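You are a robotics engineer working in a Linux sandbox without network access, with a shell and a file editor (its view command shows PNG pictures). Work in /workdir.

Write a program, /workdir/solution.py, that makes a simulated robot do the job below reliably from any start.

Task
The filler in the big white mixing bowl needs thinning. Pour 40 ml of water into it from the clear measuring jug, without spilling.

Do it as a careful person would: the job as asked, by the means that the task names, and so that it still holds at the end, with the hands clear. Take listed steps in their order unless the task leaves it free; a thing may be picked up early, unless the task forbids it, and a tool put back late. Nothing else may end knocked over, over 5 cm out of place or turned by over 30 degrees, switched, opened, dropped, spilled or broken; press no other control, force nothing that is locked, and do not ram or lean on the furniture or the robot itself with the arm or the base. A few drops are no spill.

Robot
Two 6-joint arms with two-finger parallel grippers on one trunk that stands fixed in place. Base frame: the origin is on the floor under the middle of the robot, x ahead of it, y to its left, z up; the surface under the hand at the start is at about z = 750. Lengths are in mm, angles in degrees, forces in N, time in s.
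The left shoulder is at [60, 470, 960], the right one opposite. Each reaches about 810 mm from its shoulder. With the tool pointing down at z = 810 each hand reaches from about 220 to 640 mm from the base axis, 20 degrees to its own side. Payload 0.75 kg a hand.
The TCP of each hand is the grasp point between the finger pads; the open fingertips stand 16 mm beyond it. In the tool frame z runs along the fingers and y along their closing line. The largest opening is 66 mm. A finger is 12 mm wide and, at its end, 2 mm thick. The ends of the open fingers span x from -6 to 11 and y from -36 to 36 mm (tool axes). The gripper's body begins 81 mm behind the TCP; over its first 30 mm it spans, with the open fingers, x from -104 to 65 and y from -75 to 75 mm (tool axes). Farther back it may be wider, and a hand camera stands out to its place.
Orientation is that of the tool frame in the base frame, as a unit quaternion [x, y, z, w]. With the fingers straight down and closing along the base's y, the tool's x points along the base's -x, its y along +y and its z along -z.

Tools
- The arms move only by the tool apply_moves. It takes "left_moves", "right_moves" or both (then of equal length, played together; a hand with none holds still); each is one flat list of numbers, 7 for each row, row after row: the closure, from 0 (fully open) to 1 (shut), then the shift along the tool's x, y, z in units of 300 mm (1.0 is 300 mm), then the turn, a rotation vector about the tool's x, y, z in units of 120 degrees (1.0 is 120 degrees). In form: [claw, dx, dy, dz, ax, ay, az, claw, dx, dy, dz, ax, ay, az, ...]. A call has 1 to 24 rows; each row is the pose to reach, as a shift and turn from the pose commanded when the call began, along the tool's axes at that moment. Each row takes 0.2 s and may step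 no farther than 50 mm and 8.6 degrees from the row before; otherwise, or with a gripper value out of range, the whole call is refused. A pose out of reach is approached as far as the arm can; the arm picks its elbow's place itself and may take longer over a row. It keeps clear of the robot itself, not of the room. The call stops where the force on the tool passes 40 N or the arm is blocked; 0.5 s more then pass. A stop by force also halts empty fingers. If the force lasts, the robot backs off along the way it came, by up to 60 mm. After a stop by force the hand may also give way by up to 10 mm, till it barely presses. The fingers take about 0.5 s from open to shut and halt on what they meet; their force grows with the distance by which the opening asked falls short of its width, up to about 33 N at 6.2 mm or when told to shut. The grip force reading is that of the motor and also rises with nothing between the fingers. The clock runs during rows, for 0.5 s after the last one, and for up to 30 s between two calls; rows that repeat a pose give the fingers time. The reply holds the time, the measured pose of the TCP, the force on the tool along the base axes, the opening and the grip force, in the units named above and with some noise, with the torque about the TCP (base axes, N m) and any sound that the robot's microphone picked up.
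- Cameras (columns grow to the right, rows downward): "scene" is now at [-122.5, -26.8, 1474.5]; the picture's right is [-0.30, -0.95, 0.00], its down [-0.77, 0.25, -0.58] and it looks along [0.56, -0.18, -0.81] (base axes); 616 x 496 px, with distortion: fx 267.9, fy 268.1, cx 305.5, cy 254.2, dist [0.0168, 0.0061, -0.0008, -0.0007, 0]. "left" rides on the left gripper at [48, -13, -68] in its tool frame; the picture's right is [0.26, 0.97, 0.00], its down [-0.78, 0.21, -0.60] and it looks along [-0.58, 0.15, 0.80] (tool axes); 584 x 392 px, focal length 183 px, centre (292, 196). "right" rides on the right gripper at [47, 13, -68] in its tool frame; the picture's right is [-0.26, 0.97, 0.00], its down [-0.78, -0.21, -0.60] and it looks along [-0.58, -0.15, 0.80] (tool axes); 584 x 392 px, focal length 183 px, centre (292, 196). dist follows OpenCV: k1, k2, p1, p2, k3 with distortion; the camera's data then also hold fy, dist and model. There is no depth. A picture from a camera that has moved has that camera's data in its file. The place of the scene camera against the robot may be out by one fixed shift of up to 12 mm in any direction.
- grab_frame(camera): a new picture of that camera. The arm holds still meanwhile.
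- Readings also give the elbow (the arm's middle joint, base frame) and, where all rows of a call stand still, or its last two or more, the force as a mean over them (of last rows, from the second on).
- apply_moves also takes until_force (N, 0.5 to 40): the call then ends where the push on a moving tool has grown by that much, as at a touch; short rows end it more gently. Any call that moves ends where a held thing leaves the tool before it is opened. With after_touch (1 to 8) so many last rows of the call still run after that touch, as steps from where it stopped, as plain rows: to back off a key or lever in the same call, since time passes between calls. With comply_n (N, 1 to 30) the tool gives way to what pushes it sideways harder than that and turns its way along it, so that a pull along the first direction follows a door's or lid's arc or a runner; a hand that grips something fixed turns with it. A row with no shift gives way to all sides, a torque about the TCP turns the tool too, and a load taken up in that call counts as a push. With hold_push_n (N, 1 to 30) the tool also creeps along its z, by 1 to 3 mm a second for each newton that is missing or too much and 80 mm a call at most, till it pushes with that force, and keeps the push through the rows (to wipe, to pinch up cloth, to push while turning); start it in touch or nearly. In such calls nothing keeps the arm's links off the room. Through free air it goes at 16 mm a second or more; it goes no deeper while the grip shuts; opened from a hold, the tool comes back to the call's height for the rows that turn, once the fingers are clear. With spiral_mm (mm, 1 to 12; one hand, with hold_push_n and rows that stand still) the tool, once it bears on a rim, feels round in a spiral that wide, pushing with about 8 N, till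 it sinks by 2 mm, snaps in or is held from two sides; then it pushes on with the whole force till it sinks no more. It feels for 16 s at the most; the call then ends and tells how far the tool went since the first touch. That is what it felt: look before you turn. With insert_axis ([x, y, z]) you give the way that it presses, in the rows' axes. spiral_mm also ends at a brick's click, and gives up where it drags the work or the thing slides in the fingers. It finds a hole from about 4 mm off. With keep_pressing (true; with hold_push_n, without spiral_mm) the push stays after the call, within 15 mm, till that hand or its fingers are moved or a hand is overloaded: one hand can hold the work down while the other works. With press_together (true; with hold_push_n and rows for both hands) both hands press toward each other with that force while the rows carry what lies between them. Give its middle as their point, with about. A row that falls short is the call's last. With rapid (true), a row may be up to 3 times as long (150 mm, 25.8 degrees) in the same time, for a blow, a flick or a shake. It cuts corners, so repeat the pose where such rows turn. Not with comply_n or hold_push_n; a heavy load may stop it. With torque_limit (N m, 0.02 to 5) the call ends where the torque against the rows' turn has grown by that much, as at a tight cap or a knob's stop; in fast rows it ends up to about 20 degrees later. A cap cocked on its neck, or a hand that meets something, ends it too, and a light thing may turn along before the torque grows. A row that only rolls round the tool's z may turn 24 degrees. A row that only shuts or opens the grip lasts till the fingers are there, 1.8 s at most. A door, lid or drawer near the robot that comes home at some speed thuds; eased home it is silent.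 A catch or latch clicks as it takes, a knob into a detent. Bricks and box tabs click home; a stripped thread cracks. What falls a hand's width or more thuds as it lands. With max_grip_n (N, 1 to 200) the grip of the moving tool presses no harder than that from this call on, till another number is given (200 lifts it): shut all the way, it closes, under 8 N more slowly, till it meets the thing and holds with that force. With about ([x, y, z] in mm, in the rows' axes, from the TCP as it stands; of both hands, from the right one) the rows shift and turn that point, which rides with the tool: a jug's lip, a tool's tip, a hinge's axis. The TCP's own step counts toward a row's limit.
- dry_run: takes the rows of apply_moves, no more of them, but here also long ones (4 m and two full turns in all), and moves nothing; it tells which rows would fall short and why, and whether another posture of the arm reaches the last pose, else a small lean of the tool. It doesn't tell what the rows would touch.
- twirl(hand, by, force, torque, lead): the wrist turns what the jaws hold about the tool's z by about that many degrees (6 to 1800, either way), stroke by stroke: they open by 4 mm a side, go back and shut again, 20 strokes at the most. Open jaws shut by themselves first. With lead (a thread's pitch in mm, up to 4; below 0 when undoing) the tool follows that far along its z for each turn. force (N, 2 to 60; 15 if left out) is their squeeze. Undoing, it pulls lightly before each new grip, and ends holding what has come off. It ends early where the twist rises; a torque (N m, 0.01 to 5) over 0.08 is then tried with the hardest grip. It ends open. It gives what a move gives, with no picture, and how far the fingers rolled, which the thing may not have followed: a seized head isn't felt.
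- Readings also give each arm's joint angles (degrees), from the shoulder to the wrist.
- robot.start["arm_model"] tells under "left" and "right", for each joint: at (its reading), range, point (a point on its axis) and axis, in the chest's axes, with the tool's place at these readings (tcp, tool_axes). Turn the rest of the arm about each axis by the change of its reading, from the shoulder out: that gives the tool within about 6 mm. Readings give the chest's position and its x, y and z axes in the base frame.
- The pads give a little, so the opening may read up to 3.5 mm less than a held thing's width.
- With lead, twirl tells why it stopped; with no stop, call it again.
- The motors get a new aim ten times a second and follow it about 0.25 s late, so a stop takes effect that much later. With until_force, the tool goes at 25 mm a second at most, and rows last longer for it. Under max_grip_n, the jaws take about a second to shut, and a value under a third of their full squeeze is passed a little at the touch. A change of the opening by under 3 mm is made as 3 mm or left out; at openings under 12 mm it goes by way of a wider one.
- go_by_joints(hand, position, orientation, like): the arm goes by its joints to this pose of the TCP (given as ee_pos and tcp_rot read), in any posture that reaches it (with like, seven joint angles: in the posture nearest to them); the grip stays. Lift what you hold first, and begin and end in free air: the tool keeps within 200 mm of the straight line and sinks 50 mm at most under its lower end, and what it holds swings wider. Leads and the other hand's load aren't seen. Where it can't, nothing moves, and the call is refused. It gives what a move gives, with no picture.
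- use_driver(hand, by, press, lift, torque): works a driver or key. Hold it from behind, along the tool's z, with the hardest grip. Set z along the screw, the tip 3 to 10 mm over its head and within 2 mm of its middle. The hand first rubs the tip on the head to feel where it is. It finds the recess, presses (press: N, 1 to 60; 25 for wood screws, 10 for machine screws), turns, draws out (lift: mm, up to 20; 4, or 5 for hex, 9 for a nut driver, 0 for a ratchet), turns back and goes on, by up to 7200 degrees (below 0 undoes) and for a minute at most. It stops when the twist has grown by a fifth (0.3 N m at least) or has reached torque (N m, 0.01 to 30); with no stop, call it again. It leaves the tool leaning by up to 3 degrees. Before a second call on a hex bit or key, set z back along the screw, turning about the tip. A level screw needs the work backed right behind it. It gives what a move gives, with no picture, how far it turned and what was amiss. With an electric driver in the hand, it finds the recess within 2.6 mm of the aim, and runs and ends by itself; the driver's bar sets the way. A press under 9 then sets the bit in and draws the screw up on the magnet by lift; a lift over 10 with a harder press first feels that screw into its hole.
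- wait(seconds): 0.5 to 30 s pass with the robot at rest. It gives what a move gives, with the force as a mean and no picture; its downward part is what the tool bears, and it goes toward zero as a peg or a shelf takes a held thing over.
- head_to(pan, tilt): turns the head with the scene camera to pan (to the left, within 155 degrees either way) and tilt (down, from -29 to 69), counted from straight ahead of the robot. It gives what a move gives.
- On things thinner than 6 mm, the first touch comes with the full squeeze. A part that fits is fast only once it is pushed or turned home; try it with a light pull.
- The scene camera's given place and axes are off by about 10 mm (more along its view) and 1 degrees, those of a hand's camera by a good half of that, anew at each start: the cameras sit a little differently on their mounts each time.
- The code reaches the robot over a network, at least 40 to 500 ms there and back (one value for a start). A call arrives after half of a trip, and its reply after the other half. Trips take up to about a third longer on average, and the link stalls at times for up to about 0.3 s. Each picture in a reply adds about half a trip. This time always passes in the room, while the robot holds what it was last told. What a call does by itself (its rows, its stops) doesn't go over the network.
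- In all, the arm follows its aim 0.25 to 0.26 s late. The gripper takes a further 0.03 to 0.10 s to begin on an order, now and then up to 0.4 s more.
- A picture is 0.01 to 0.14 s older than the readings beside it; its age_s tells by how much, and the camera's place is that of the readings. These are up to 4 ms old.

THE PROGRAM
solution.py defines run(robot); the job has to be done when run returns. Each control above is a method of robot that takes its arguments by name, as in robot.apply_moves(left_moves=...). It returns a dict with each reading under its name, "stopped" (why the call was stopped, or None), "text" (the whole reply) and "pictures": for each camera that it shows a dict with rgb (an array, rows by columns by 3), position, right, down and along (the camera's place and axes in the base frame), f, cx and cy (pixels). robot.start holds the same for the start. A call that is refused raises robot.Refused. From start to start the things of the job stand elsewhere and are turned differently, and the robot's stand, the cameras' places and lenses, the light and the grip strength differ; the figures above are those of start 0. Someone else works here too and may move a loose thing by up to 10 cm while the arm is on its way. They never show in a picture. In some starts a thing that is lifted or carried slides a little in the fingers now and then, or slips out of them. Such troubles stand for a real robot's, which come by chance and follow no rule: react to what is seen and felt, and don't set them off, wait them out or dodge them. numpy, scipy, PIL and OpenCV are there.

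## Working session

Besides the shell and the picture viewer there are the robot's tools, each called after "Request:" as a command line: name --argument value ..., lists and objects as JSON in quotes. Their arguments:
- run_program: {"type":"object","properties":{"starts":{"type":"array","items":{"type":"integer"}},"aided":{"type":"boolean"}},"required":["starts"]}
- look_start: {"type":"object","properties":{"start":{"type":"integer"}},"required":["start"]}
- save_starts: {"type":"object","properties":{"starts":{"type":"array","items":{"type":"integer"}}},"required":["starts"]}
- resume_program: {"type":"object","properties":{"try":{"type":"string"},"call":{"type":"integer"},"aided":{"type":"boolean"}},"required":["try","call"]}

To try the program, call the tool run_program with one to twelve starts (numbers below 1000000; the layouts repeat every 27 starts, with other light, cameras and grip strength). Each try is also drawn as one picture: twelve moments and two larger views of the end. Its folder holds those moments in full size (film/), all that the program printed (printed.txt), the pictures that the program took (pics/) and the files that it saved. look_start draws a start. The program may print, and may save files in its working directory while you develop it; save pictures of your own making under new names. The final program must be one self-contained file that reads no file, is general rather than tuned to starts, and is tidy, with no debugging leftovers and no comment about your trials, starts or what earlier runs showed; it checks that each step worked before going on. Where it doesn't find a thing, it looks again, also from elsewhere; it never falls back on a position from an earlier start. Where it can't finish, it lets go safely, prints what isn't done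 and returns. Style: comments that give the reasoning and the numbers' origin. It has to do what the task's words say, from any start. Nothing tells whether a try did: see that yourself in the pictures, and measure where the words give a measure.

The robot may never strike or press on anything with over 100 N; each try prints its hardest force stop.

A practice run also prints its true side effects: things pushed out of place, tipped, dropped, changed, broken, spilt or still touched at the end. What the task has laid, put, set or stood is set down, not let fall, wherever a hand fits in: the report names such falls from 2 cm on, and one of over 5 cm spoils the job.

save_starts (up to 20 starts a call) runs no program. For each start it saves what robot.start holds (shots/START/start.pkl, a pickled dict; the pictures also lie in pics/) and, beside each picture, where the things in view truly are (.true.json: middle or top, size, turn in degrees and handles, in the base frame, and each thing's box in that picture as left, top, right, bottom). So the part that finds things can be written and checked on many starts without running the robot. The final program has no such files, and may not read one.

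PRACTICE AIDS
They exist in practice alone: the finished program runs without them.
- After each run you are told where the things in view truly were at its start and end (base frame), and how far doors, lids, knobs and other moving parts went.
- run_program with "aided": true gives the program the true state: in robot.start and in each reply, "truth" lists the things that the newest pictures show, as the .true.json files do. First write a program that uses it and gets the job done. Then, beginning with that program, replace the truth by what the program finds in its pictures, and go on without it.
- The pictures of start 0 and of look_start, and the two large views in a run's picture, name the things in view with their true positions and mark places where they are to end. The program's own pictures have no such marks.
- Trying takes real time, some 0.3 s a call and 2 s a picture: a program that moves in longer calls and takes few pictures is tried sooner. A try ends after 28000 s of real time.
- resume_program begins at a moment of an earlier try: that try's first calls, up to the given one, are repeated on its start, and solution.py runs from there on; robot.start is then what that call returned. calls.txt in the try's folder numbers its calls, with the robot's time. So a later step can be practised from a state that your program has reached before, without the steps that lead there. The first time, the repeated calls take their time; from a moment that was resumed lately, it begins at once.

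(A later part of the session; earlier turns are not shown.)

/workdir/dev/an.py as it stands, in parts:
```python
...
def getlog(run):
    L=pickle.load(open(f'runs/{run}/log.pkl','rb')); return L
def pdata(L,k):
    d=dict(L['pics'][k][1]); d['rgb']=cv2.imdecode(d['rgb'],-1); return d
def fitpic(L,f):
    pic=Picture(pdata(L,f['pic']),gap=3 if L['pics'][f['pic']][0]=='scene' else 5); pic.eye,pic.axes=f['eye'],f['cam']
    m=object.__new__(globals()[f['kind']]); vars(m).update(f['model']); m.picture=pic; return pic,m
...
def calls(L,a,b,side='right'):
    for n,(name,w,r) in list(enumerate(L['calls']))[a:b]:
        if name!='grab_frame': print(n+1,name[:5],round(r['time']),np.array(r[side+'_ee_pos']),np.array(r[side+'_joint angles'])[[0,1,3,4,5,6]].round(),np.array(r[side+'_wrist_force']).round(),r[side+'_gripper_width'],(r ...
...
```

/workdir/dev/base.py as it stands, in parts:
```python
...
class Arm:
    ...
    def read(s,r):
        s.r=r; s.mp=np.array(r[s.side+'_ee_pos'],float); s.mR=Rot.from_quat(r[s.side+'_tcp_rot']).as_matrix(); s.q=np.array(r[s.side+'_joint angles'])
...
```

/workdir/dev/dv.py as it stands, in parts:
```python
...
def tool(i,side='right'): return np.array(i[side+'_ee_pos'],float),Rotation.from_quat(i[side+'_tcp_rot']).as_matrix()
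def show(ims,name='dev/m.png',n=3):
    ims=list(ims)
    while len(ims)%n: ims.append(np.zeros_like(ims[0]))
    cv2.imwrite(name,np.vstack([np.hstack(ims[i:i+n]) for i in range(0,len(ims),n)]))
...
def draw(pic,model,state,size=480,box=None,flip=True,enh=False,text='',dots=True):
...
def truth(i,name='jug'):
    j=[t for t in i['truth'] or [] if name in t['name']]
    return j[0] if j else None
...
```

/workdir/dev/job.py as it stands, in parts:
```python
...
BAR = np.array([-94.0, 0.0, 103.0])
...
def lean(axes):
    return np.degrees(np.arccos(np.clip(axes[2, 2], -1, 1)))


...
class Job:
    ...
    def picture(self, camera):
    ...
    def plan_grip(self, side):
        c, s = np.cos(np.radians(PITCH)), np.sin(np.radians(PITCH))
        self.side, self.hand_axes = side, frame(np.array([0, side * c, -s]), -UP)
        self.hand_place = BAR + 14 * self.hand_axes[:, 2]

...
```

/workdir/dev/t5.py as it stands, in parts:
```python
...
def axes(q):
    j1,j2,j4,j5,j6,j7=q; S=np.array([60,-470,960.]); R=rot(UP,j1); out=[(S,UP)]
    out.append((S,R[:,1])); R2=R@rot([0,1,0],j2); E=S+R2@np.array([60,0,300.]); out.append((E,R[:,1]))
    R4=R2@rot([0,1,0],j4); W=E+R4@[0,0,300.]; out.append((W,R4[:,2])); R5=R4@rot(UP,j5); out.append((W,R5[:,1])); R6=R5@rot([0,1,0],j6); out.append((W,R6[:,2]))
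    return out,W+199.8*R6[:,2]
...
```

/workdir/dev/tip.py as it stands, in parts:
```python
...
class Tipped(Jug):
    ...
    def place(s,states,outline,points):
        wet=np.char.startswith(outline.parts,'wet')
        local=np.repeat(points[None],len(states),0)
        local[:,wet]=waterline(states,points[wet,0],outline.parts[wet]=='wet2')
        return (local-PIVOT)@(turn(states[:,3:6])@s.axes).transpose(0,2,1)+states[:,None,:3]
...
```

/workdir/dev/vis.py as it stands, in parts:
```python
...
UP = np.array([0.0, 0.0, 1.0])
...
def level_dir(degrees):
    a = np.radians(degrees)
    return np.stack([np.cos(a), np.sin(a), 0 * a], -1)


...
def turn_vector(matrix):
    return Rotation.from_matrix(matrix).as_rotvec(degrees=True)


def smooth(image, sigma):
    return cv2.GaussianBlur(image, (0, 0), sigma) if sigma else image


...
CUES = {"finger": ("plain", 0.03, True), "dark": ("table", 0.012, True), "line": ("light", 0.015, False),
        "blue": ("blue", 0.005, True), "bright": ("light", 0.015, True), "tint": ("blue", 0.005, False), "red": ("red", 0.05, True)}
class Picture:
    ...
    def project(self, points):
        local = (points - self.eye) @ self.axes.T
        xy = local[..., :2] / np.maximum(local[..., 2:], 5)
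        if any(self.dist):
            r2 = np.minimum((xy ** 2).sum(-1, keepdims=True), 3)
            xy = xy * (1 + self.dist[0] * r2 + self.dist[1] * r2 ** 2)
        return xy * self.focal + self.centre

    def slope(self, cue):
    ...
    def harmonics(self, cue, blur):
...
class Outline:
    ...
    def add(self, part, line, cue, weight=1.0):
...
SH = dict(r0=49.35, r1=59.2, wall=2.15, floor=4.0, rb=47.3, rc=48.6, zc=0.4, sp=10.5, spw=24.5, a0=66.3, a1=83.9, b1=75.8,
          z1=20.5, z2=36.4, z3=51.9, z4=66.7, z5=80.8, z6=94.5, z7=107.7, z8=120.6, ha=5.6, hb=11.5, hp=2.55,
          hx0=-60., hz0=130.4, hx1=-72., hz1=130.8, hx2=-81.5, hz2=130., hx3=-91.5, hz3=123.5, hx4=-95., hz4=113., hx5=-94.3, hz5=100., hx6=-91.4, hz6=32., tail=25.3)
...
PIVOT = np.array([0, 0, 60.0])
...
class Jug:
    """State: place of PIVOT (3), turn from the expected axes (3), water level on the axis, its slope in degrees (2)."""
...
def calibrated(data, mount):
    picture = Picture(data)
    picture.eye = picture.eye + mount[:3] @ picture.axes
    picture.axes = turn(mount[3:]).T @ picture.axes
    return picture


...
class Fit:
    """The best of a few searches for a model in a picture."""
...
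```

View /workdir/dev/m.png

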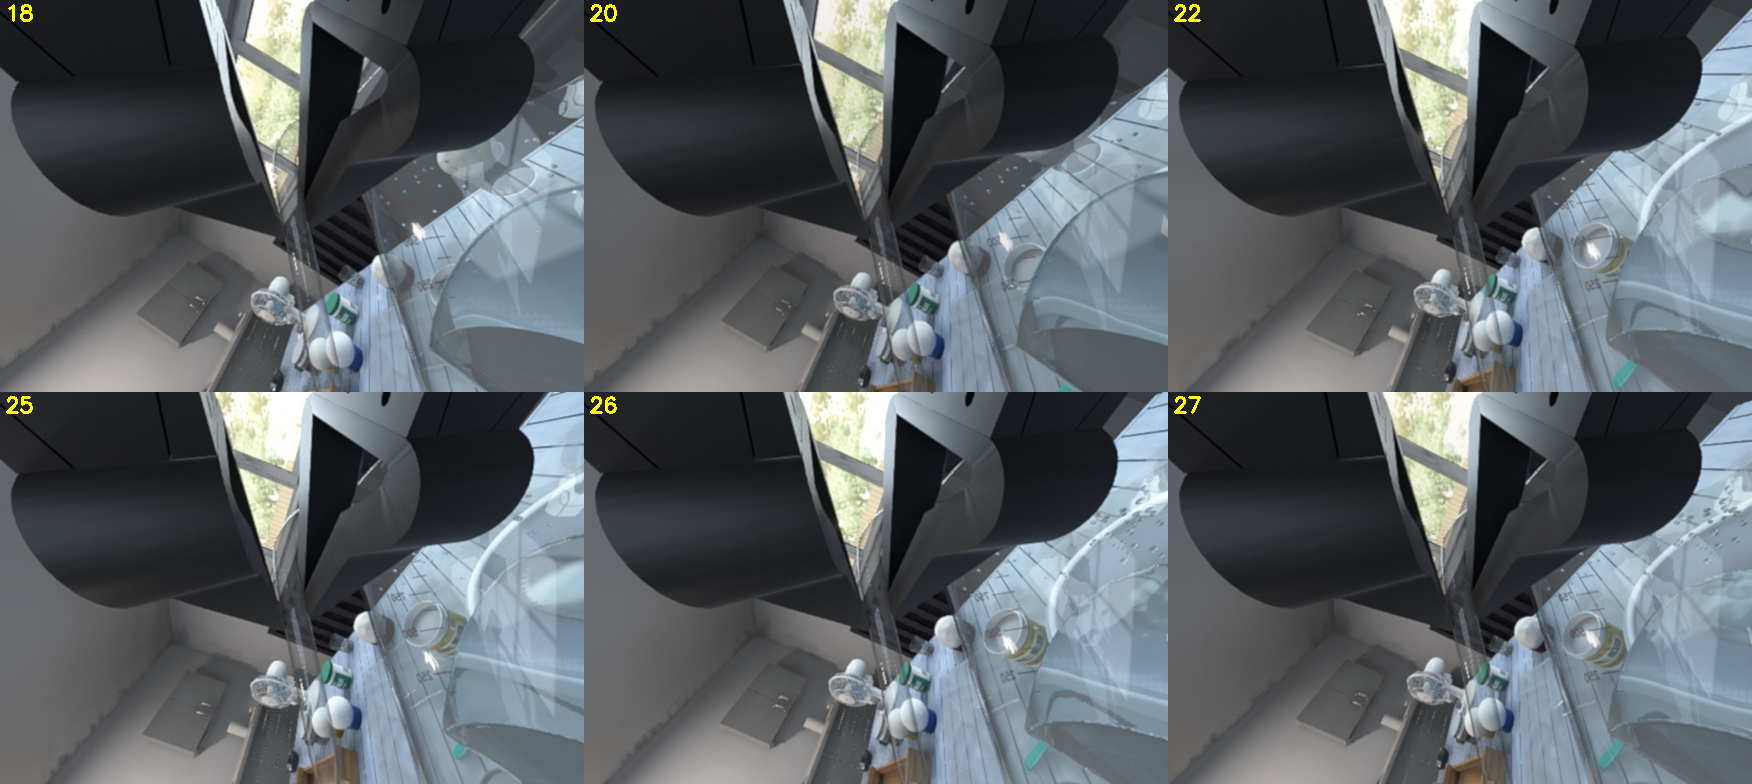

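```bash
cd /workdir; cat > dev/ser.py <<'E'
exec(open('dev/an.py').read())
def series(runs):
    out=[]
    for run in runs:
        L=getlog(run); mount=[f for f in L['fits'] if f['kind']=='Fingers'][0]['state']
        for c,p,a in L['notes']:
            if a[0]!='dip': continue
            g=[b for cc,pp,b in L['notes'] if b[0]=='grip' and pp<=p][-1]
            V=[b[1] for cc,pp,b in L['notes'] if b[0]=='level' and pp<=p][-1]
            ks=[k for k in range(a[5],a[6]) if L['pics'][k][0]=='right']
            fr=[]
            for k in ks:
                i=L['pics'][k][2]; P,R=tool(i); axes=R@g[4].T; base=P-axes@g[3]
                fr.append(dict(data=pdata(L,k),base=base,axes=axes,tcp=P,tool=R,true=truth(i)['tilt'] if truth(i) else np.nan,read=lean(axes),truth=truth(i)))
            out.append(dict(name=f'{run[-3:]}:{a[5]}',frames=fr,mount=mount,V=V,hand_place=g[3],hand_axes=g[4]))
    return out
E
cat > /tmp/a.py <<'E'
exec(open('dev/ser.py').read())
S=series(['019_start119','019_start110','019_start112']); ims=[]
for s in (S[0],S[3],S[4]):
    st=np.array([f['data']['rgb'] for f in s['frames']]).astype(np.float32)
    lg=np.log(st+10).mean(-1)
    gx=np.median([cv2.Scharr(smooth(l,.7),-1,1,0)/32 for l in lg],0); gy=np.median([cv2.Scharr(smooth(l,.7),-1,0,1)/32 for l in lg],0)
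    pics=[Picture(f['data']) for f in s['frames']]
    red=np.mean([p.harmonics('red',0)[0][1][...,0] for p in pics],0)
    a=cv2.cvtColor(np.median(st,0).astype(np.uint8),cv2.COLOR_RGB2BGR)
    b=cv2.cvtColor(np.clip(np.hypot(gx,gy)*8000,0,255).astype(np.uint8),cv2.COLOR_GRAY2BGR)
    c=cv2.cvtColor(np.clip(red*500+60,0,255).astype(np.uint8),cv2.COLOR_GRAY2BGR)
    ims+=[cv2.resize(x[::-1,::-1][60:,250:],None,fx=1.7,fy=1.7,interpolation=cv2.INTER_CUBIC) for x in (a,b,c)]
show(ims,n=3)
E
python /tmp/a.py
```

```text
(no output)
```

View /workdir/dev/m.png

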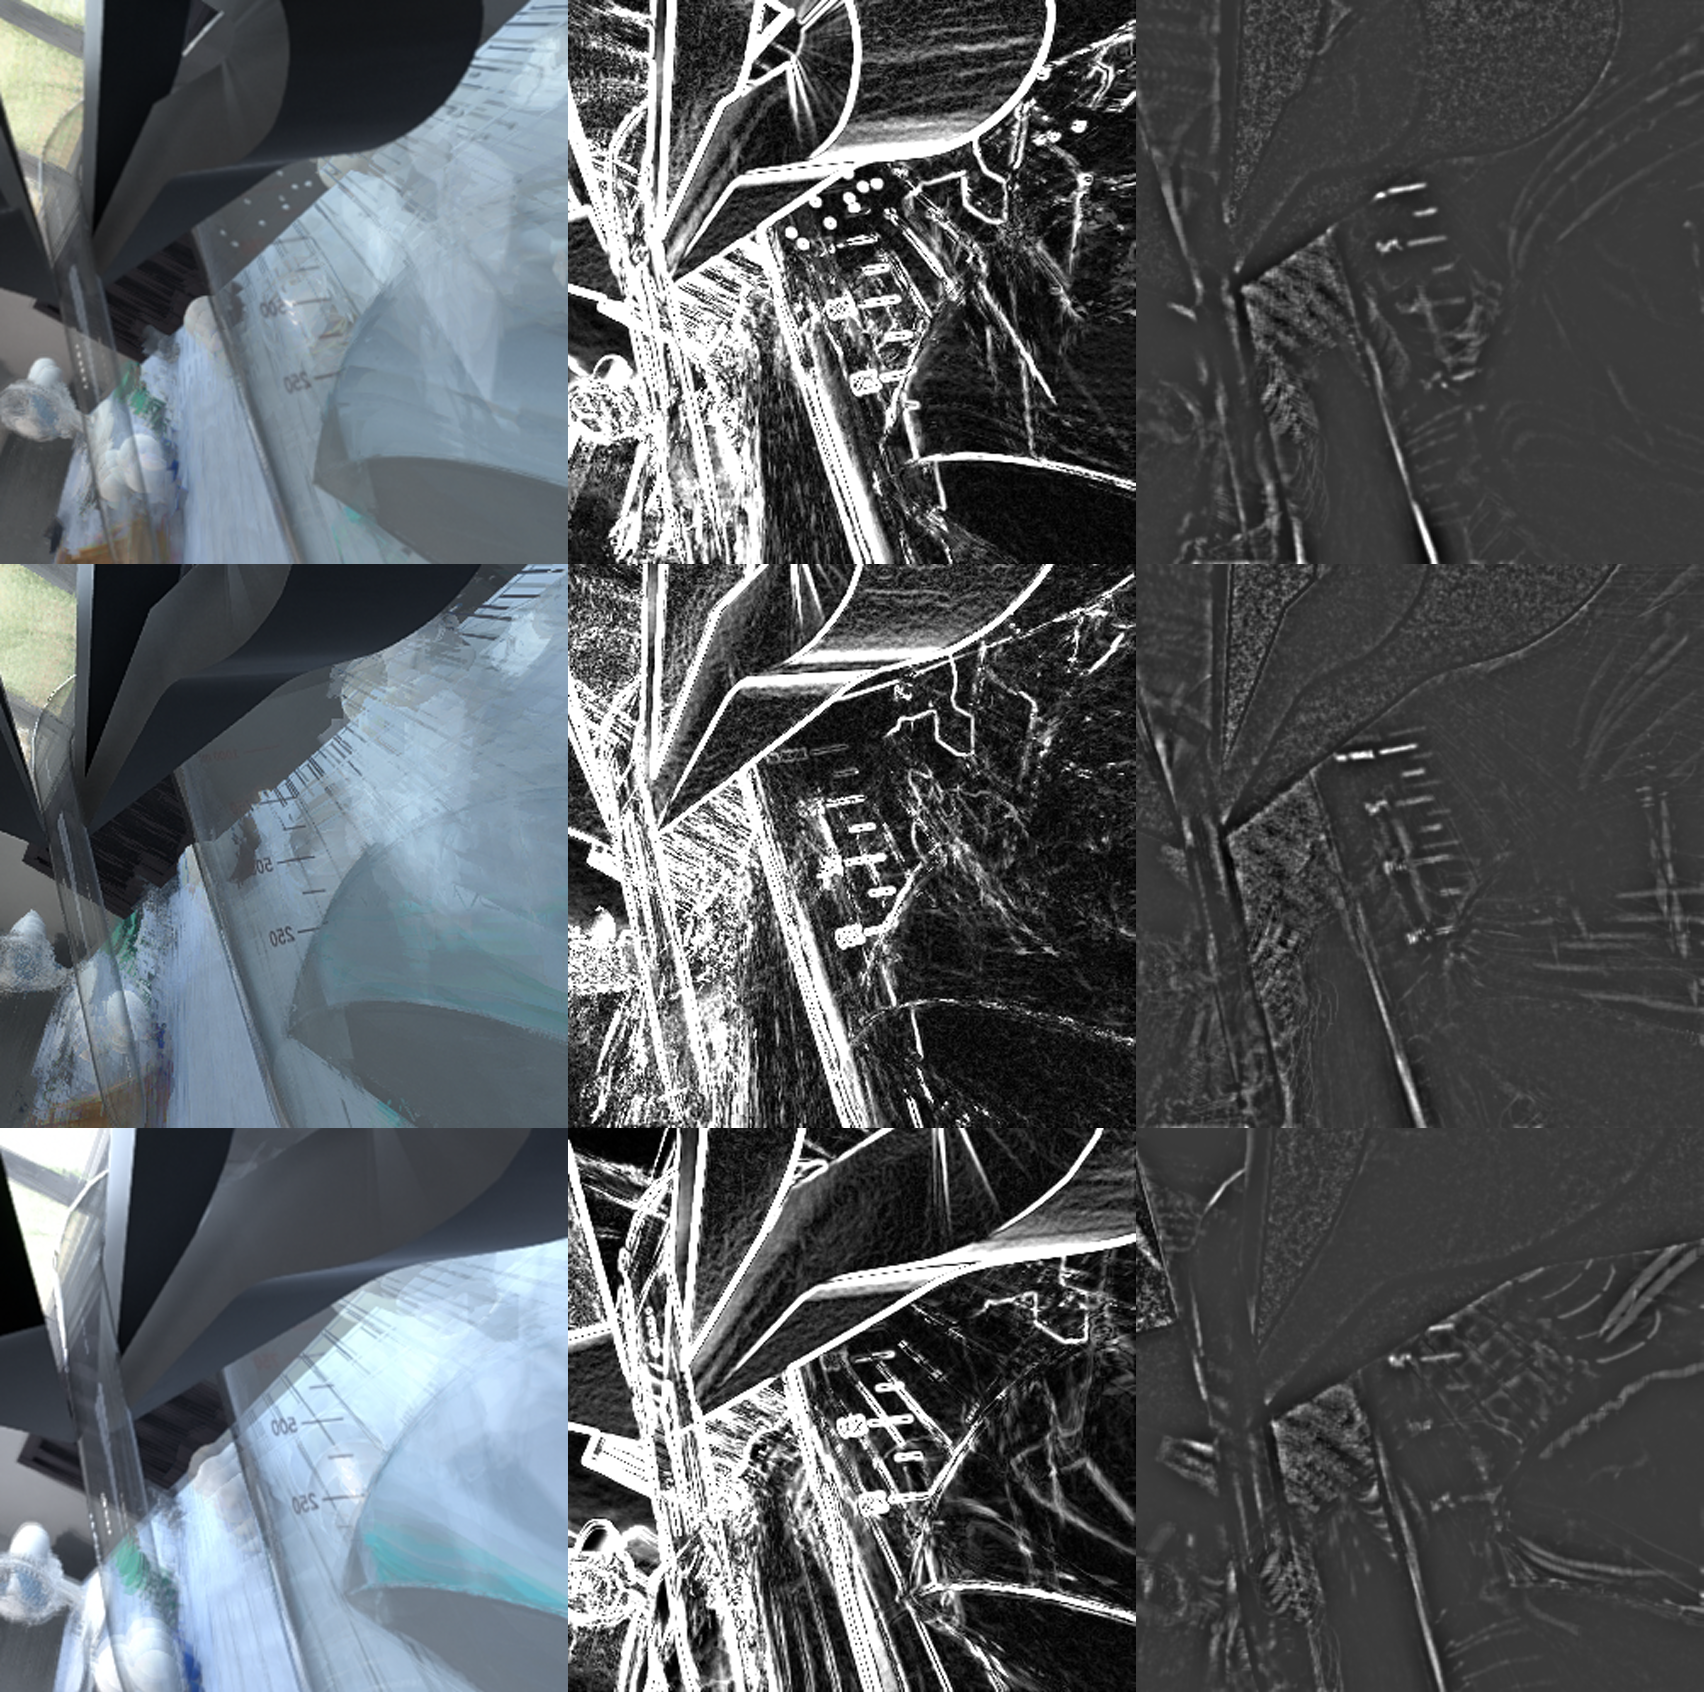

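```bash
cd /workdir; cat > dev/tip2.py <<'E'
exec(open('dev/ser.py').read())
R0,K,FL=47.84,10.03/145,3.67
CUES["red"]=("red",0.05,True)
class Steady(Picture):
    def __init__(s,pictures,base,axes):
        last=pictures[-1]
        s.eye,s.axes=(last.eye-base)@axes,last.axes@axes
        s.focal,s.centre,s.dist=last.focal,last.centre,last.dist
        s.rgb=np.median([p.rgb for p in pictures],0).astype(np.uint8)
        ink=[p.channels["red"]+INK*(cv2.morphologyEx(p.channels["light"],cv2.MORPH_CLOSE,np.ones((7,7)))-p.channels["light"]) for p in pictures]
        s.channels={"red":np.median(ink,0)}
        s.channels.update({k:last.channels[k] for k in("light","table","blue")})
        s.maps={cue:np.median([p.slope(cue) for p in pictures],0) for cue in ("line","tint")}
        s.maps["bright"]=s.maps["line"]; s.maps["blue"]=s.maps["tint"]
INK=0.5
class Held(Jug):
    def outline(s,picture,state):
        o=Jug.outline(s,picture,state)
        o.add("floor2",level_dir(np.linspace(20,100,17))*SH["rb"]+SH["floor"]*UP,"line",0.7)
        uv=picture.project(s.place(state[None],o,o.points))[0]
        keep=(o.points[:,2]<128)&~((o.parts=="handle")&(o.points[:,2]>90))&~((o.parts=="side")&(o.points[:,0]>0))&~((o.parts=="side")&(o.points[:,2]>105))
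        for k in ('points','runs','cues','parts','weights'): setattr(o,k,getattr(o,k)[keep])
        return o
LOOKS=[("side","line",1.5),("handle","line",1),("ticks","red",1.5),("figures","red",1)]
def held_model(pic,s):
    m=Held(pic,np.zeros(3),np.eye(3),30,[3,3,3,.1,.1,.1,.1,.1,.1],LOOKS)
    lever=np.zeros((9,3)); lever[:3]=np.cross(np.eye(3),PIVOT-BAR).T*np.radians(1); lever[3:6]=np.eye(3)
    z=s['hand_axes'][:,2]; m.prior[:3,:3]+=np.outer(z,z)*8**2; m.prior+=lever@np.diag([6,3,5])**2@lever.T
    return m
def prep(s,n=None):
    fr=s['frames'][:n]; pics=[calibrated(f['data'],s['mount']) for f in fr]
    return fr,pics,Steady(pics,fr[-1]['base'],fr[-1]['axes'])
if __name__=='__main__':
    S=series(['019_start119','019_start110','019_start112']); ims=[]; rng=np.random.default_rng(0)
    for s in S:
        for n in (5,None):
            fr,pics,st=prep(s,n); m=held_model(st,s); t0=time.time(); f=Fit(st,m,rng,tries=4)
            print(s['name'],n,(f.state-m.expected)[:6],np.sqrt(np.diag(f.spread))[:6],round(f.merit),f.parts,round(time.time()-t0,1))
        ims.append(draw(st,m,f.state,size=560,box=(170,150,170),text=s['name']))
    show(ims,n=3)
E
python dev/tip2.py
```

```text
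119:18 5 [ 5.   7.4 -8.2 -3.5  1.7  2.5] [0.3 0.5 1.1 0.9 0.5 0.4] 29 {'figures': 0.12, 'floor2': 0.14, 'handle': 0.1, 'side': 0.5, 'ticks': 0.23} 0.7
119:18 None [ 4.9  7.  -8.5 -3.4  1.7  3. ] [0.3 0.4 0.9 0.7 0.4 0.4] 32 {'figures': 0.13, 'floor2': 0.11, 'handle': 0.16, 'side': 0.54, 'ticks': 0.26} 0.6
119:42 5 [ 4.6  9.4 -7.4 -2.6  1.2  2.5] [0.3 0.5 1.  0.8 0.4 0.5] 31 {'figures': 0.12, 'floor2': 0.14, 'handle': 0.12, 'side': 0.52, 'ticks': 0.25} 0.7
119:42 None [ 4.2  9.4 -7.7 -2.2  1.6  3.2] [0.2 0.4 0.8 0.7 0.4 0.4] 34 {'figures': 0.13, 'floor2': 0.15, 'handle': 0.13, 'side': 0.53, 'ticks': 0.28} 0.7
119:66 5 [ 4.1  8.5 -9.1 -5.2  1.7  3.4] [0.3 0.5 0.9 0.8 0.4 0.4] 34 {'figures': 0.19, 'floor2': 0.18, 'handle': 0.09, 'side': 0.54, 'ticks': 0.28} 0.6
119:66 None [ 3.7  8.2 -8.7 -5.2  1.9  3.7] [0.2 0.4 0.8 0.6 0.3 0.4] 36 {'figures': 0.18, 'floor2': 0.22, 'handle': 0.11, 'side': 0.57, 'ticks': 0.29} 0.7
110:16 5 [  3.3  16.6 -14.1  -1.7   2.9   1.3] [0.3 0.5 0.8 0.7 0.3 0.5] 30 {'figures': 0.19, 'floor2': -0.0, 'handle': 0.21, 'side': 0.46, 'ticks': 0.23} 0.6
110:16 None [  2.1  12.7 -10.   -4.8   2.4   5. ] [0.2 0.4 0.9 0.9 0.4 0.4] 29 {'figures': 0.23, 'floor2': -0.0, 'handle': 0.14, 'side': 0.46, 'ticks': 0.22} 0.7
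112:17 5 [ -7.2  16.3 -16.    2.1   6.1   3.6] [0.2 0.4 0.6 0.5 0.3 0.3] 31 {'figures': 0.11, 'floor2': 0.33, 'handle': 0.2, 'side': 0.36, 'ticks': 0.25} 0.7
112:17 None [ -8.1  16.3 -15.6   2.3   6.2   3.5] [0.2 0.4 0.6 0.6 0.3 0.3] 31 {'figures': 0.1, 'floor2': 0.37, 'handle': 0.19, 'side': 0.32, 'ticks': 0.26} 0.8
```

View /workdir/dev/m.png

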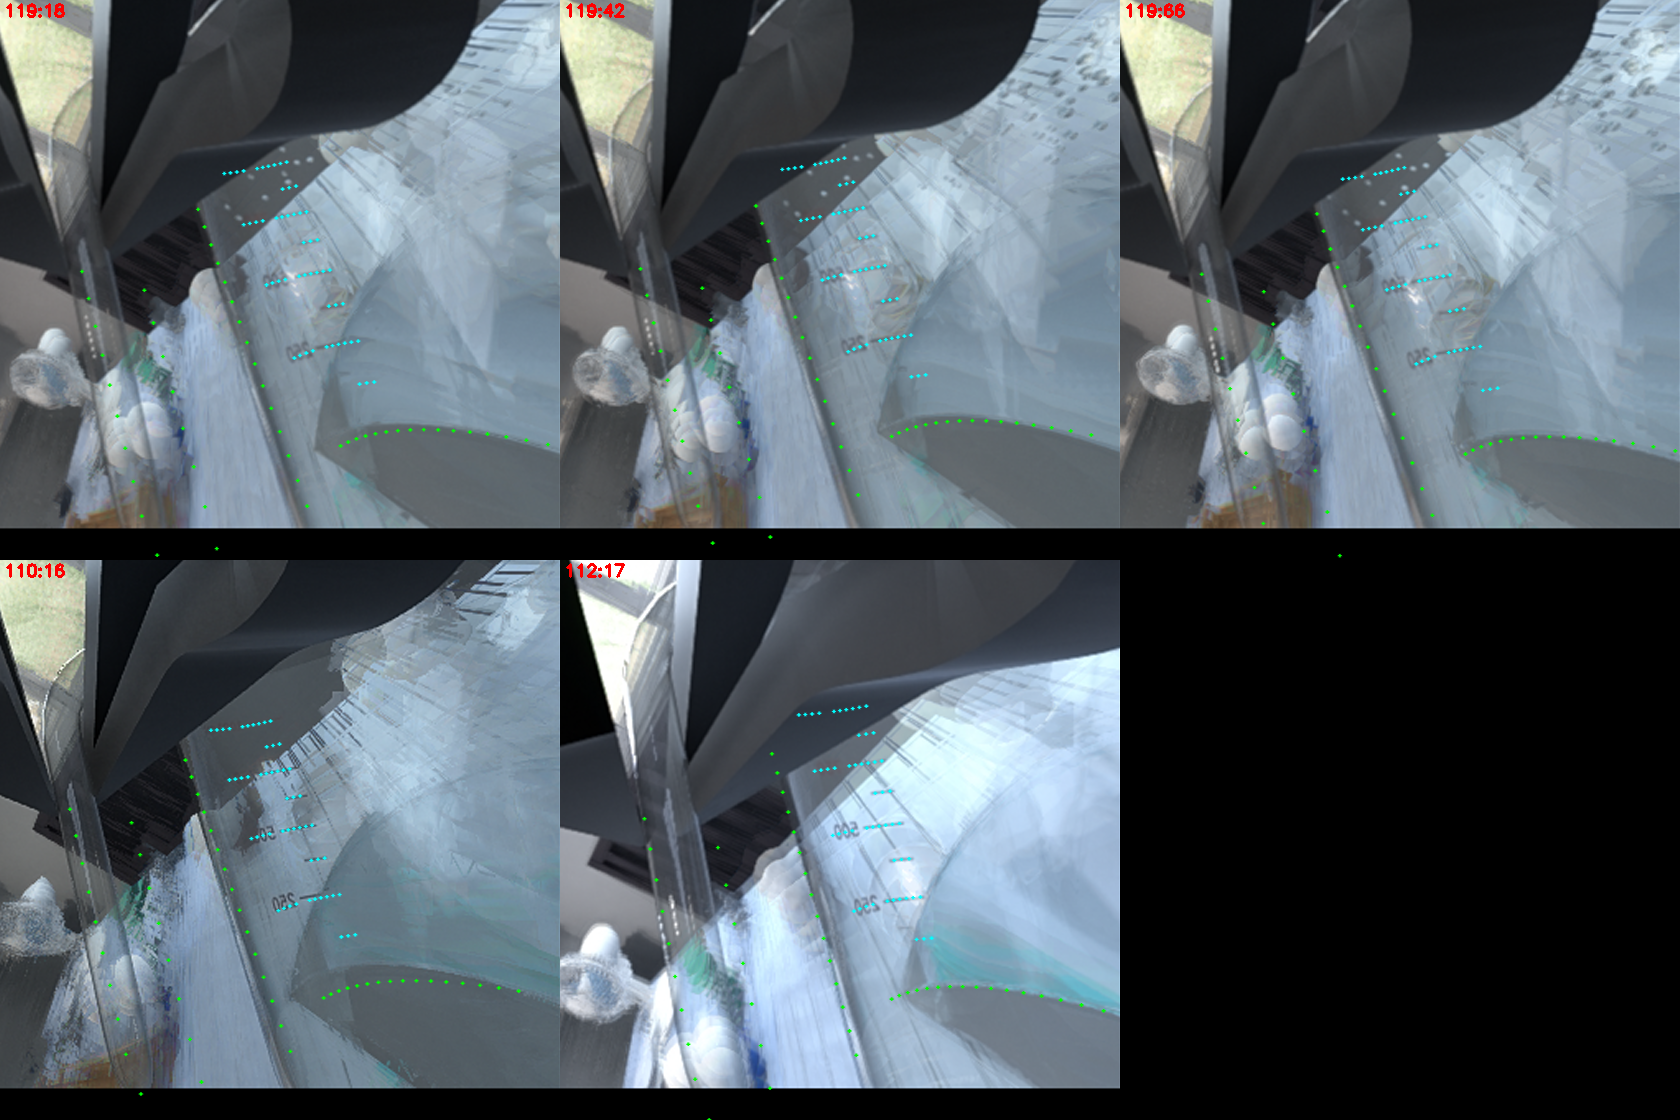

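```bash
cd /workdir; cat >> dev/tip2.py <<'E'
E
python - <<'E'
s=open('dev/tip2.py').read()
s=s[:s.index('def held_model')]+'''
_j=object.__new__(Job); _j.plan_grip(1); HA,HP=_j.hand_axes,_j.hand_place
def held_model(pic,s):
    m=Held(pic,np.zeros(3),np.eye(3),30,[1,3,5,.1,.1,.1,.1,.1,.1],LOOKS)
    lever=np.zeros((9,3)); lever[:3]=np.cross(np.eye(3),PIVOT-BAR).T*np.radians(1); lever[3:6]=np.eye(3)
    z=HA[:,2]; m.prior[:3,:3]+=np.outer(z,z)*8**2; m.prior+=lever@np.diag([6,3,5])**2@lever.T
    return m
def nominal(f):
    axes=f['tool']@HA.T; return f['tcp']-axes@HP,axes
def prep(s,n=None):
    fr=s['frames'][:n]; pics=[calibrated(f['data'],s['mount']) for f in fr]
    return fr,pics,Steady(pics,*nominal(fr[-1]))
if __name__=='__main__':
    S=series(['019_start119','019_start110','019_start112']); ims=[]; rng=np.random.default_rng(0)
    for s in S:
        print(s['hand_place']-HP,turn_vector(s['hand_axes']@HA.T),s['mount'],{k:v for k,v in s['frames'][0]['data'].items() if k in('f','cx','cy','dist')})
        for n in (5,None):
            fr,pics,st=prep(s,n); m=held_model(st,s); t0=time.time(); f=Fit(st,m,rng,tries=6)
            print(s['name'],n,(f.state-m.expected)[:6],np.sqrt(np.diag(f.spread))[:6],round(f.merit),f.parts,round(time.time()-t0,1))
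        if s in (S[0],S[3],S[4]):
            g=np.hypot(*st.maps['line'].transpose(2,0,1)); ims.append(draw(st,m,f.state,size=620,box=(170,130,140),text=s['name']))
            st.rgb=np.dstack([np.clip(g*5000,0,255).astype(np.uint8)]*3); ims.append(draw(st,m,f.state,size=620,box=(170,130,140),text=s['name']))
    show(ims[::2]+ims[1::2],n=3)
'''
s=s.replace("if s in (S[0],S[3],S[4])","if any(s is S[k] for k in (0,3,4))")
open('dev/tip2.py','w').write(s)
E
python dev/tip2.py
```

```text
[ 2.1 -1.1  1.5] [ 0.1 -0.5 -0.1] [-1.7  2.2  3.8  0.1  0.1  0.1] {'f': 183.4, 'cx': 292.0, 'cy': 196.0}
119:18 5 [ -0.1   4.5 -11.6  -2.1   1.7   1.6] [0.3 0.5 1.2 1.1 0.6 0.4] 25 {'figures': 0.13, 'floor2': 0.01, 'handle': 0.11, 'side': 0.52, 'ticks': 0.17} 1.0
119:18 None [  0.4   9.3 -13.   -1.7   0.7   3.7] [0.2 0.4 1.  0.8 0.3 0.3] 28 {'figures': 0.09, 'floor2': 0.22, 'handle': 0.13, 'side': 0.36, 'ticks': 0.24} 1.0
[ 1.6 -0.3  1.5] [-0.1 -0.5 -0.1] [-1.7  2.2  3.8  0.1  0.1  0.1] {'f': 183.4, 'cx': 292.0, 'cy': 196.0}
119:42 5 [  1.1   7.3 -10.8  -1.1   1.1   2.9] [0.3 0.5 1.  0.9 0.5 0.4] 29 {'figures': 0.12, 'floor2': 0.13, 'handle': 0.06, 'side': 0.55, 'ticks': 0.23} 1.1
119:42 None [  0.4   9.9 -15.8   4.    0.6   2.5] [0.2 0.4 0.6 0.5 0.2 0.4] 37 {'figures': 0.12, 'floor2': 0.46, 'handle': 0.12, 'side': 0.53, 'ticks': 0.29} 1.1
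[ 1.4 -0.2  1.9] [-0.1 -0.3  0.3] [-1.7  2.2  3.8  0.1  0.1  0.1] {'f': 183.4, 'cx': 292.0, 'cy': 196.0}
119:66 5 [  0.6   8.1 -16.2  -0.1   1.1   2.3] [0.2 0.4 0.7 0.6 0.3 0.5] 35 {'figures': 0.18, 'floor2': 0.39, 'handle': 0.08, 'side': 0.49, 'ticks': 0.28} 1.1
119:66 None [ -0.1   7.3 -14.5  -1.4   2.1   1.9] [0.2 0.4 0.7 0.6 0.3 0.5] 35 {'figures': 0.18, 'floor2': 0.33, 'handle': 0.11, 'side': 0.51, 'ticks': 0.28} 1.1
[ 0.1 -0.   1.1] [ 0.1 -0.5 -0.3] [-3.9 -4.1  5.9  0.1 -0.1 -0.2] {'f': 183.4, 'cx': 292.0, 'cy': 196.0}
110:16 5 [ -0.5  11.5 -14.9  -2.2   3.3   2.3] [0.1 0.4 0.8 0.8 0.4 0.4] 29 {'figures': 0.24, 'floor2': 0.0, 'handle': 0.18, 'side': 0.43, 'ticks': 0.23} 1.0
110:16 None [ -1.1  11.9 -13.9  -2.6   3.3   3.5] [0.2 0.4 0.9 0.8 0.4 0.4] 30 {'figures': 0.23, 'floor2': -0.0, 'handle': 0.2, 'side': 0.42, 'ticks': 0.24} 1.0
[-5.   3.1 -3.3] [-0.   1.8  0.1] [ 2.2  1.6 14.5 -0.   0.3  0.3] {'f': 183.4, 'cx': 292.0, 'cy': 196.0}
112:17 5 [ -1.   11.8 -10.3   2.4   2.2   4. ] [0.2 0.4 0.7 0.6 0.3 0.6] 29 {'figures': 0.14, 'floor2': 0.27, 'handle': 0.13, 'side': 0.38, 'ticks': 0.23} 1.0
112:17 None [ -2.1  12.3 -10.1   3.1   3.6   5.1] [0.2 0.4 0.6 0.5 0.3 0.3] 28 {'figures': 0.11, 'floor2': 0.35, 'handle': 0.15, 'side': 0.34, 'ticks': 0.22} 1.1
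```

View /workdir/dev/m.png

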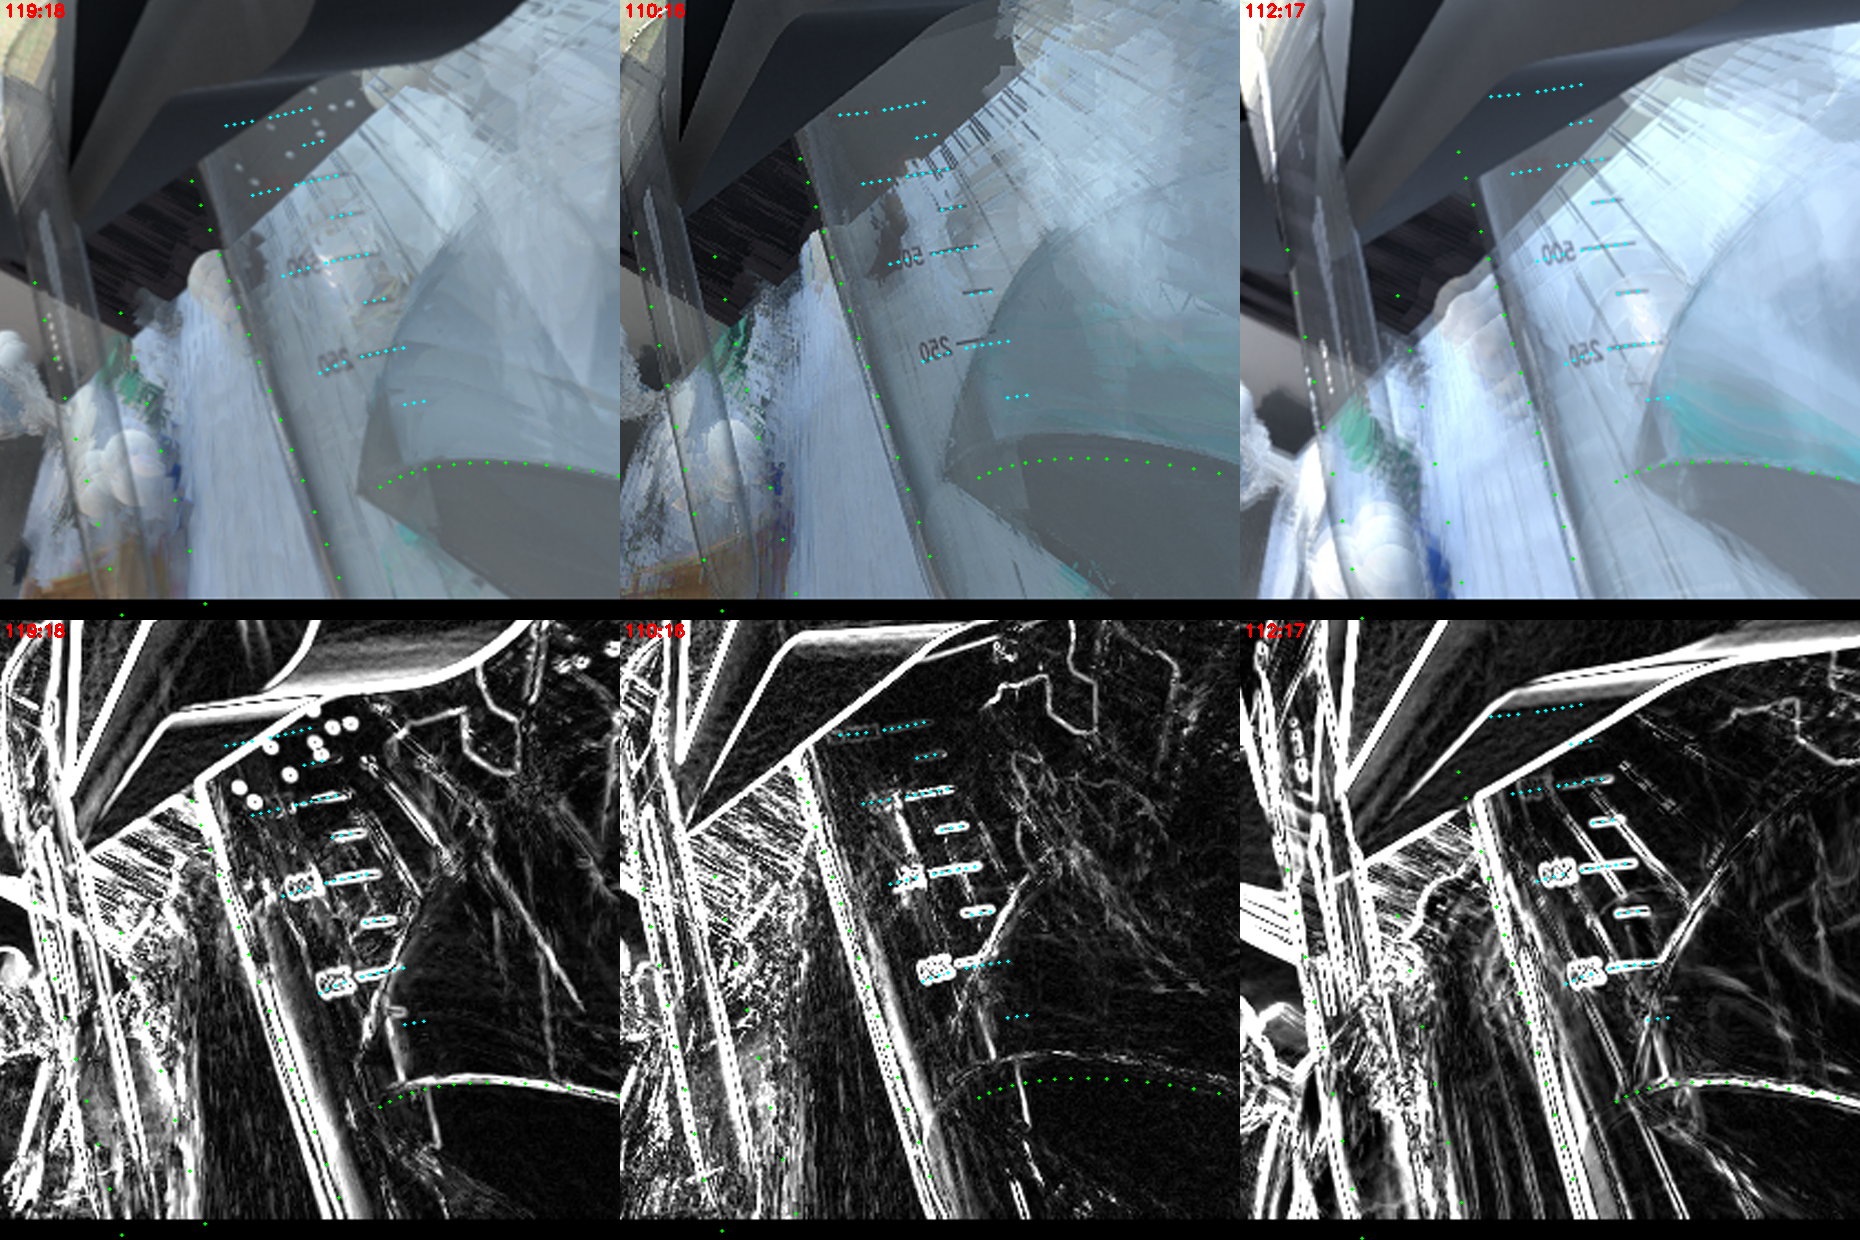

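```bash
cd /workdir; cat > /tmp/a.py <<'E'
exec(open('dev/an.py').read())
for r in sorted(glob.glob('runs/019_*')):
    try: L=getlog(r[5:])
    except Exception: continue
    st=[a for c,p,a in L['notes'] if a[0]=='stand'][0]; g=[a for c,p,a in L['notes'] if a[0]=='grip'][0]
    t=[(c,p,a) for c,p,a in L['notes'] if a[0]=='touch']
    if not t: continue
    c,p,a=t[0]; out=f"{r[-3:]} side {g[1]} stand {st[1][:2].round()} {st[2]} |"
    k=p-1
    while k<len(L['pics']) and k<p+3:
        i=L['pics'][k][2]; j=truth(i)
        if j: out+=f" w{i['right_gripper_width']:.0f} {np.array(j['centre']).astype(int)} y{(j['yaw']+360)%360-180:.0f} t{j['tilt']} h{j['foot_top_z'][1]-j['foot_top_z'][0]:.0f} |"
        if i['right_gripper_width']>20: break
        k+=1
    print(out,'dz',[round(x[2][1]) for x in t if x[0]<c+6])
    if r[-3:] in('134',): calls(L,c-3,c+10)
E
python /tmp/a.py
```

```text
110 side -1 stand [337. -97.] 35 | w8 [329 -96 824] y37 t2 h154 | w30 [331 -95 822] y40 t0 h145 | dz [-3]
112 side 1 stand [ 331. -186.] 35 | w9 [ 322 -183  824] y32 t3 h154 | w30 [ 324 -181  822] y32 t0 h145 | dz [-6]
116 side 1 stand [348. -14.] 35 | w9 [316   4 823] y42 t0 h145 | w9 [316   4 823] y42 t0 h145 | w9 [316   4 822] y42 t0 h145 | w30 [316   3 822] y42 t0 h145 | dz [21, 21, 21]
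119 side 1 stand [387. -21.] 35 | w8 [383 -26 831] y31 t14 h180 | w30 [384 -32 822] y16 t0 h145 | dz [5]
121 side -1 stand [374. -98.] 35 | w6 [ 368 -126  828] y31 t7 h160 | w30 [ 366 -129  822] y43 t0 h145 | dz [10]
122 side -1 stand [327. -84.] 35 | w8 [ 325 -113  823] y33 t0 h146 | w30 [ 325 -113  822] y33 t0 h145 | dz [7]
123 side 1 stand [ 408. -152.] 35 | w9 [ 376 -135  823] y42 t0 h145 | w9 [ 376 -135  823] y41 t0 h145 | w9 [ 376 -135  823] y42 t0 h145 | w30 [ 376 -135  822] y42 t0 h145 | dz [19, 19, 19]
125 side 1 stand [332. -20.] 35 | w9 [302 -13 824] y38 t2 h152 | w9 [302 -13 824] y37 t3 h154 | w9 [302 -13 824] y37 t3 h154 | w30 [305 -11 822] y37 t0 h145 | dz [11, 10, 10]
127 side 1 stand [ 337. -173.] 35 | w9 [ 303 -157  823] y42 t0 h146 | w9 [ 303 -157  823] y42 t0 h146 | w9 [ 303 -156  823] y42 t0 h146 | w30 [ 303 -156  822] y42 t0 h145 | dz [12, 12, 12]
134 side -1 stand [321. -82.] 35 | w10 [ 330 -107  831] y29 t14 h175 | w10 [ 330 -107  831] y29 t14 h176 | w10 [ 330 -106  831] y30 t14 h176 | w30 [ 329 -103  822] y76 t0 h145 | dz [19, 18, 18]
22 apply 43 [ 254.3 -143.6  900.2] [ 79.  36.  88. -41. 102. 145.] [-1.  2.  3.] 9.9 
23 apply 49 [ 255.3 -142.8  870.7] [ 79.  40.  88. -41.  99. 149.] [ 1.  2. -3.] 9.5 stopped in row 8 (right hand): the force on the to
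25 apply 53 [ 255.4 -143.   869.5] [ 79.  40.  88. -41.  99. 149.] [ 0.  3. -2.] 9.5 stopped in row 4 (right hand): the force on the to
27 apply 55 [ 255.6 -142.8  869.1] [ 79.  40.  88. -41.  99. 149.] [ 0.  1. -0.] 9.5 stopped in row 4 (right hand): the force on the to
29 apply 59 [ 255.5 -143.   869.2] [ 79.  40.  88. -41.  99. 149.] [ 0.  0. -1.] 30.4 
30 apply 61 [ 225.4 -101.8  903. ] [ 83.  42.  76. -40. 109. 145.] [ -1. -18.   1.] 30.4 
31 apply 65 [213.2 -79.8 973.1] [ 85.  42.  63. -43. 122. 135.] [ 1.  0. -8.] 30.4 
32 apply 70 [ 367.9 -122.1  983.6] [ 45.   9.  95.   9.  56. -43.] [-1.  2. -8.] 30.4 
33 apply 74 [ 358.8 -175.3  995.9] [ 37.   9.  92.  18.  74. -72.] [-1.  1. -8.] 30.4 
```

```bash
cd /workdir; cat > /tmp/a.py <<'E'
exec(open('dev/an.py').read())
ims=[]
for r in ('110','112','116','119'):
    L=getlog('019_start'+r); fs=[f for f in L['fits'] if f['where']=='overview' and f['kind']=='Jug' and len(f['model']['looks'])>6]
    for f in fs[:2]:
        pic,m=fitpic(L,f); ims.append(draw(pic,m,f['state'],size=440,text=r+' %.0f'%f['merit'])); print(r,f['parts'])
show(ims[::2]+ims[1::2],n=4)
E
python /tmp/a.py
```

```text
110 {'base': 0.18, 'figures': 0.31, 'handle': 0.18, 'rim1': 0.08, 'rim2': 0.05, 'side': 0.53, 'spout': 0.1, 'ticks': 0.04, 'water1': 0.33, 'water2': 0.44}
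110 {'base': 0.34, 'figures': 0.16, 'handle': 0.05, 'rim1': 0.13, 'rim2': 0.08, 'side': 0.43, 'spout': 0.08, 'ticks': -0.0, 'water1': 0.32, 'water2': 0.33}
112 {'base': 0.48, 'figures': 0.04, 'handle': 0.21, 'rim1': 0.16, 'rim2': 0.24, 'side': 0.49, 'spout': 0.24, 'ticks': 0.01, 'water1': 0.45, 'water2': 0.37}
112 {'base': 0.47, 'figures': 0.13, 'handle': 0.1, 'rim1': 0.19, 'rim2': 0.07, 'side': 0.48, 'spout': 0.15, 'ticks': 0.0, 'water1': 0.31, 'water2': 0.32}
116 {'base': 0.42, 'figures': 0.04, 'handle': 0.22, 'rim1': 0.09, 'rim2': 0.18, 'side': 0.55, 'spout': 0.17, 'ticks': 0.01, 'water1': 0.39, 'water2': 0.31}
116 {'base': 0.49, 'figures': -0.0, 'handle': 0.12, 'rim1': 0.12, 'rim2': -0.03, 'side': 0.36, 'spout': -0.04, 'ticks': -0.01, 'water1': -0.03, 'water2': 0.2}
119 {'base': 0.42, 'figures': -0.0, 'handle': 0.27, 'rim1': 0.1, 'rim2': 0.3, 'side': 0.47, 'spout': 0.09, 'ticks': 0.01, 'water1': 0.42, 'water2': 0.36}
119 {'base': 0.43, 'figures': 0.11, 'handle': 0.25, 'rim1': 0.03, 'rim2': 0.16, 'side': 0.51, 'spout': 0.08, 'ticks': -0.01, 'water1': 0.41, 'water2': 0.36}
```

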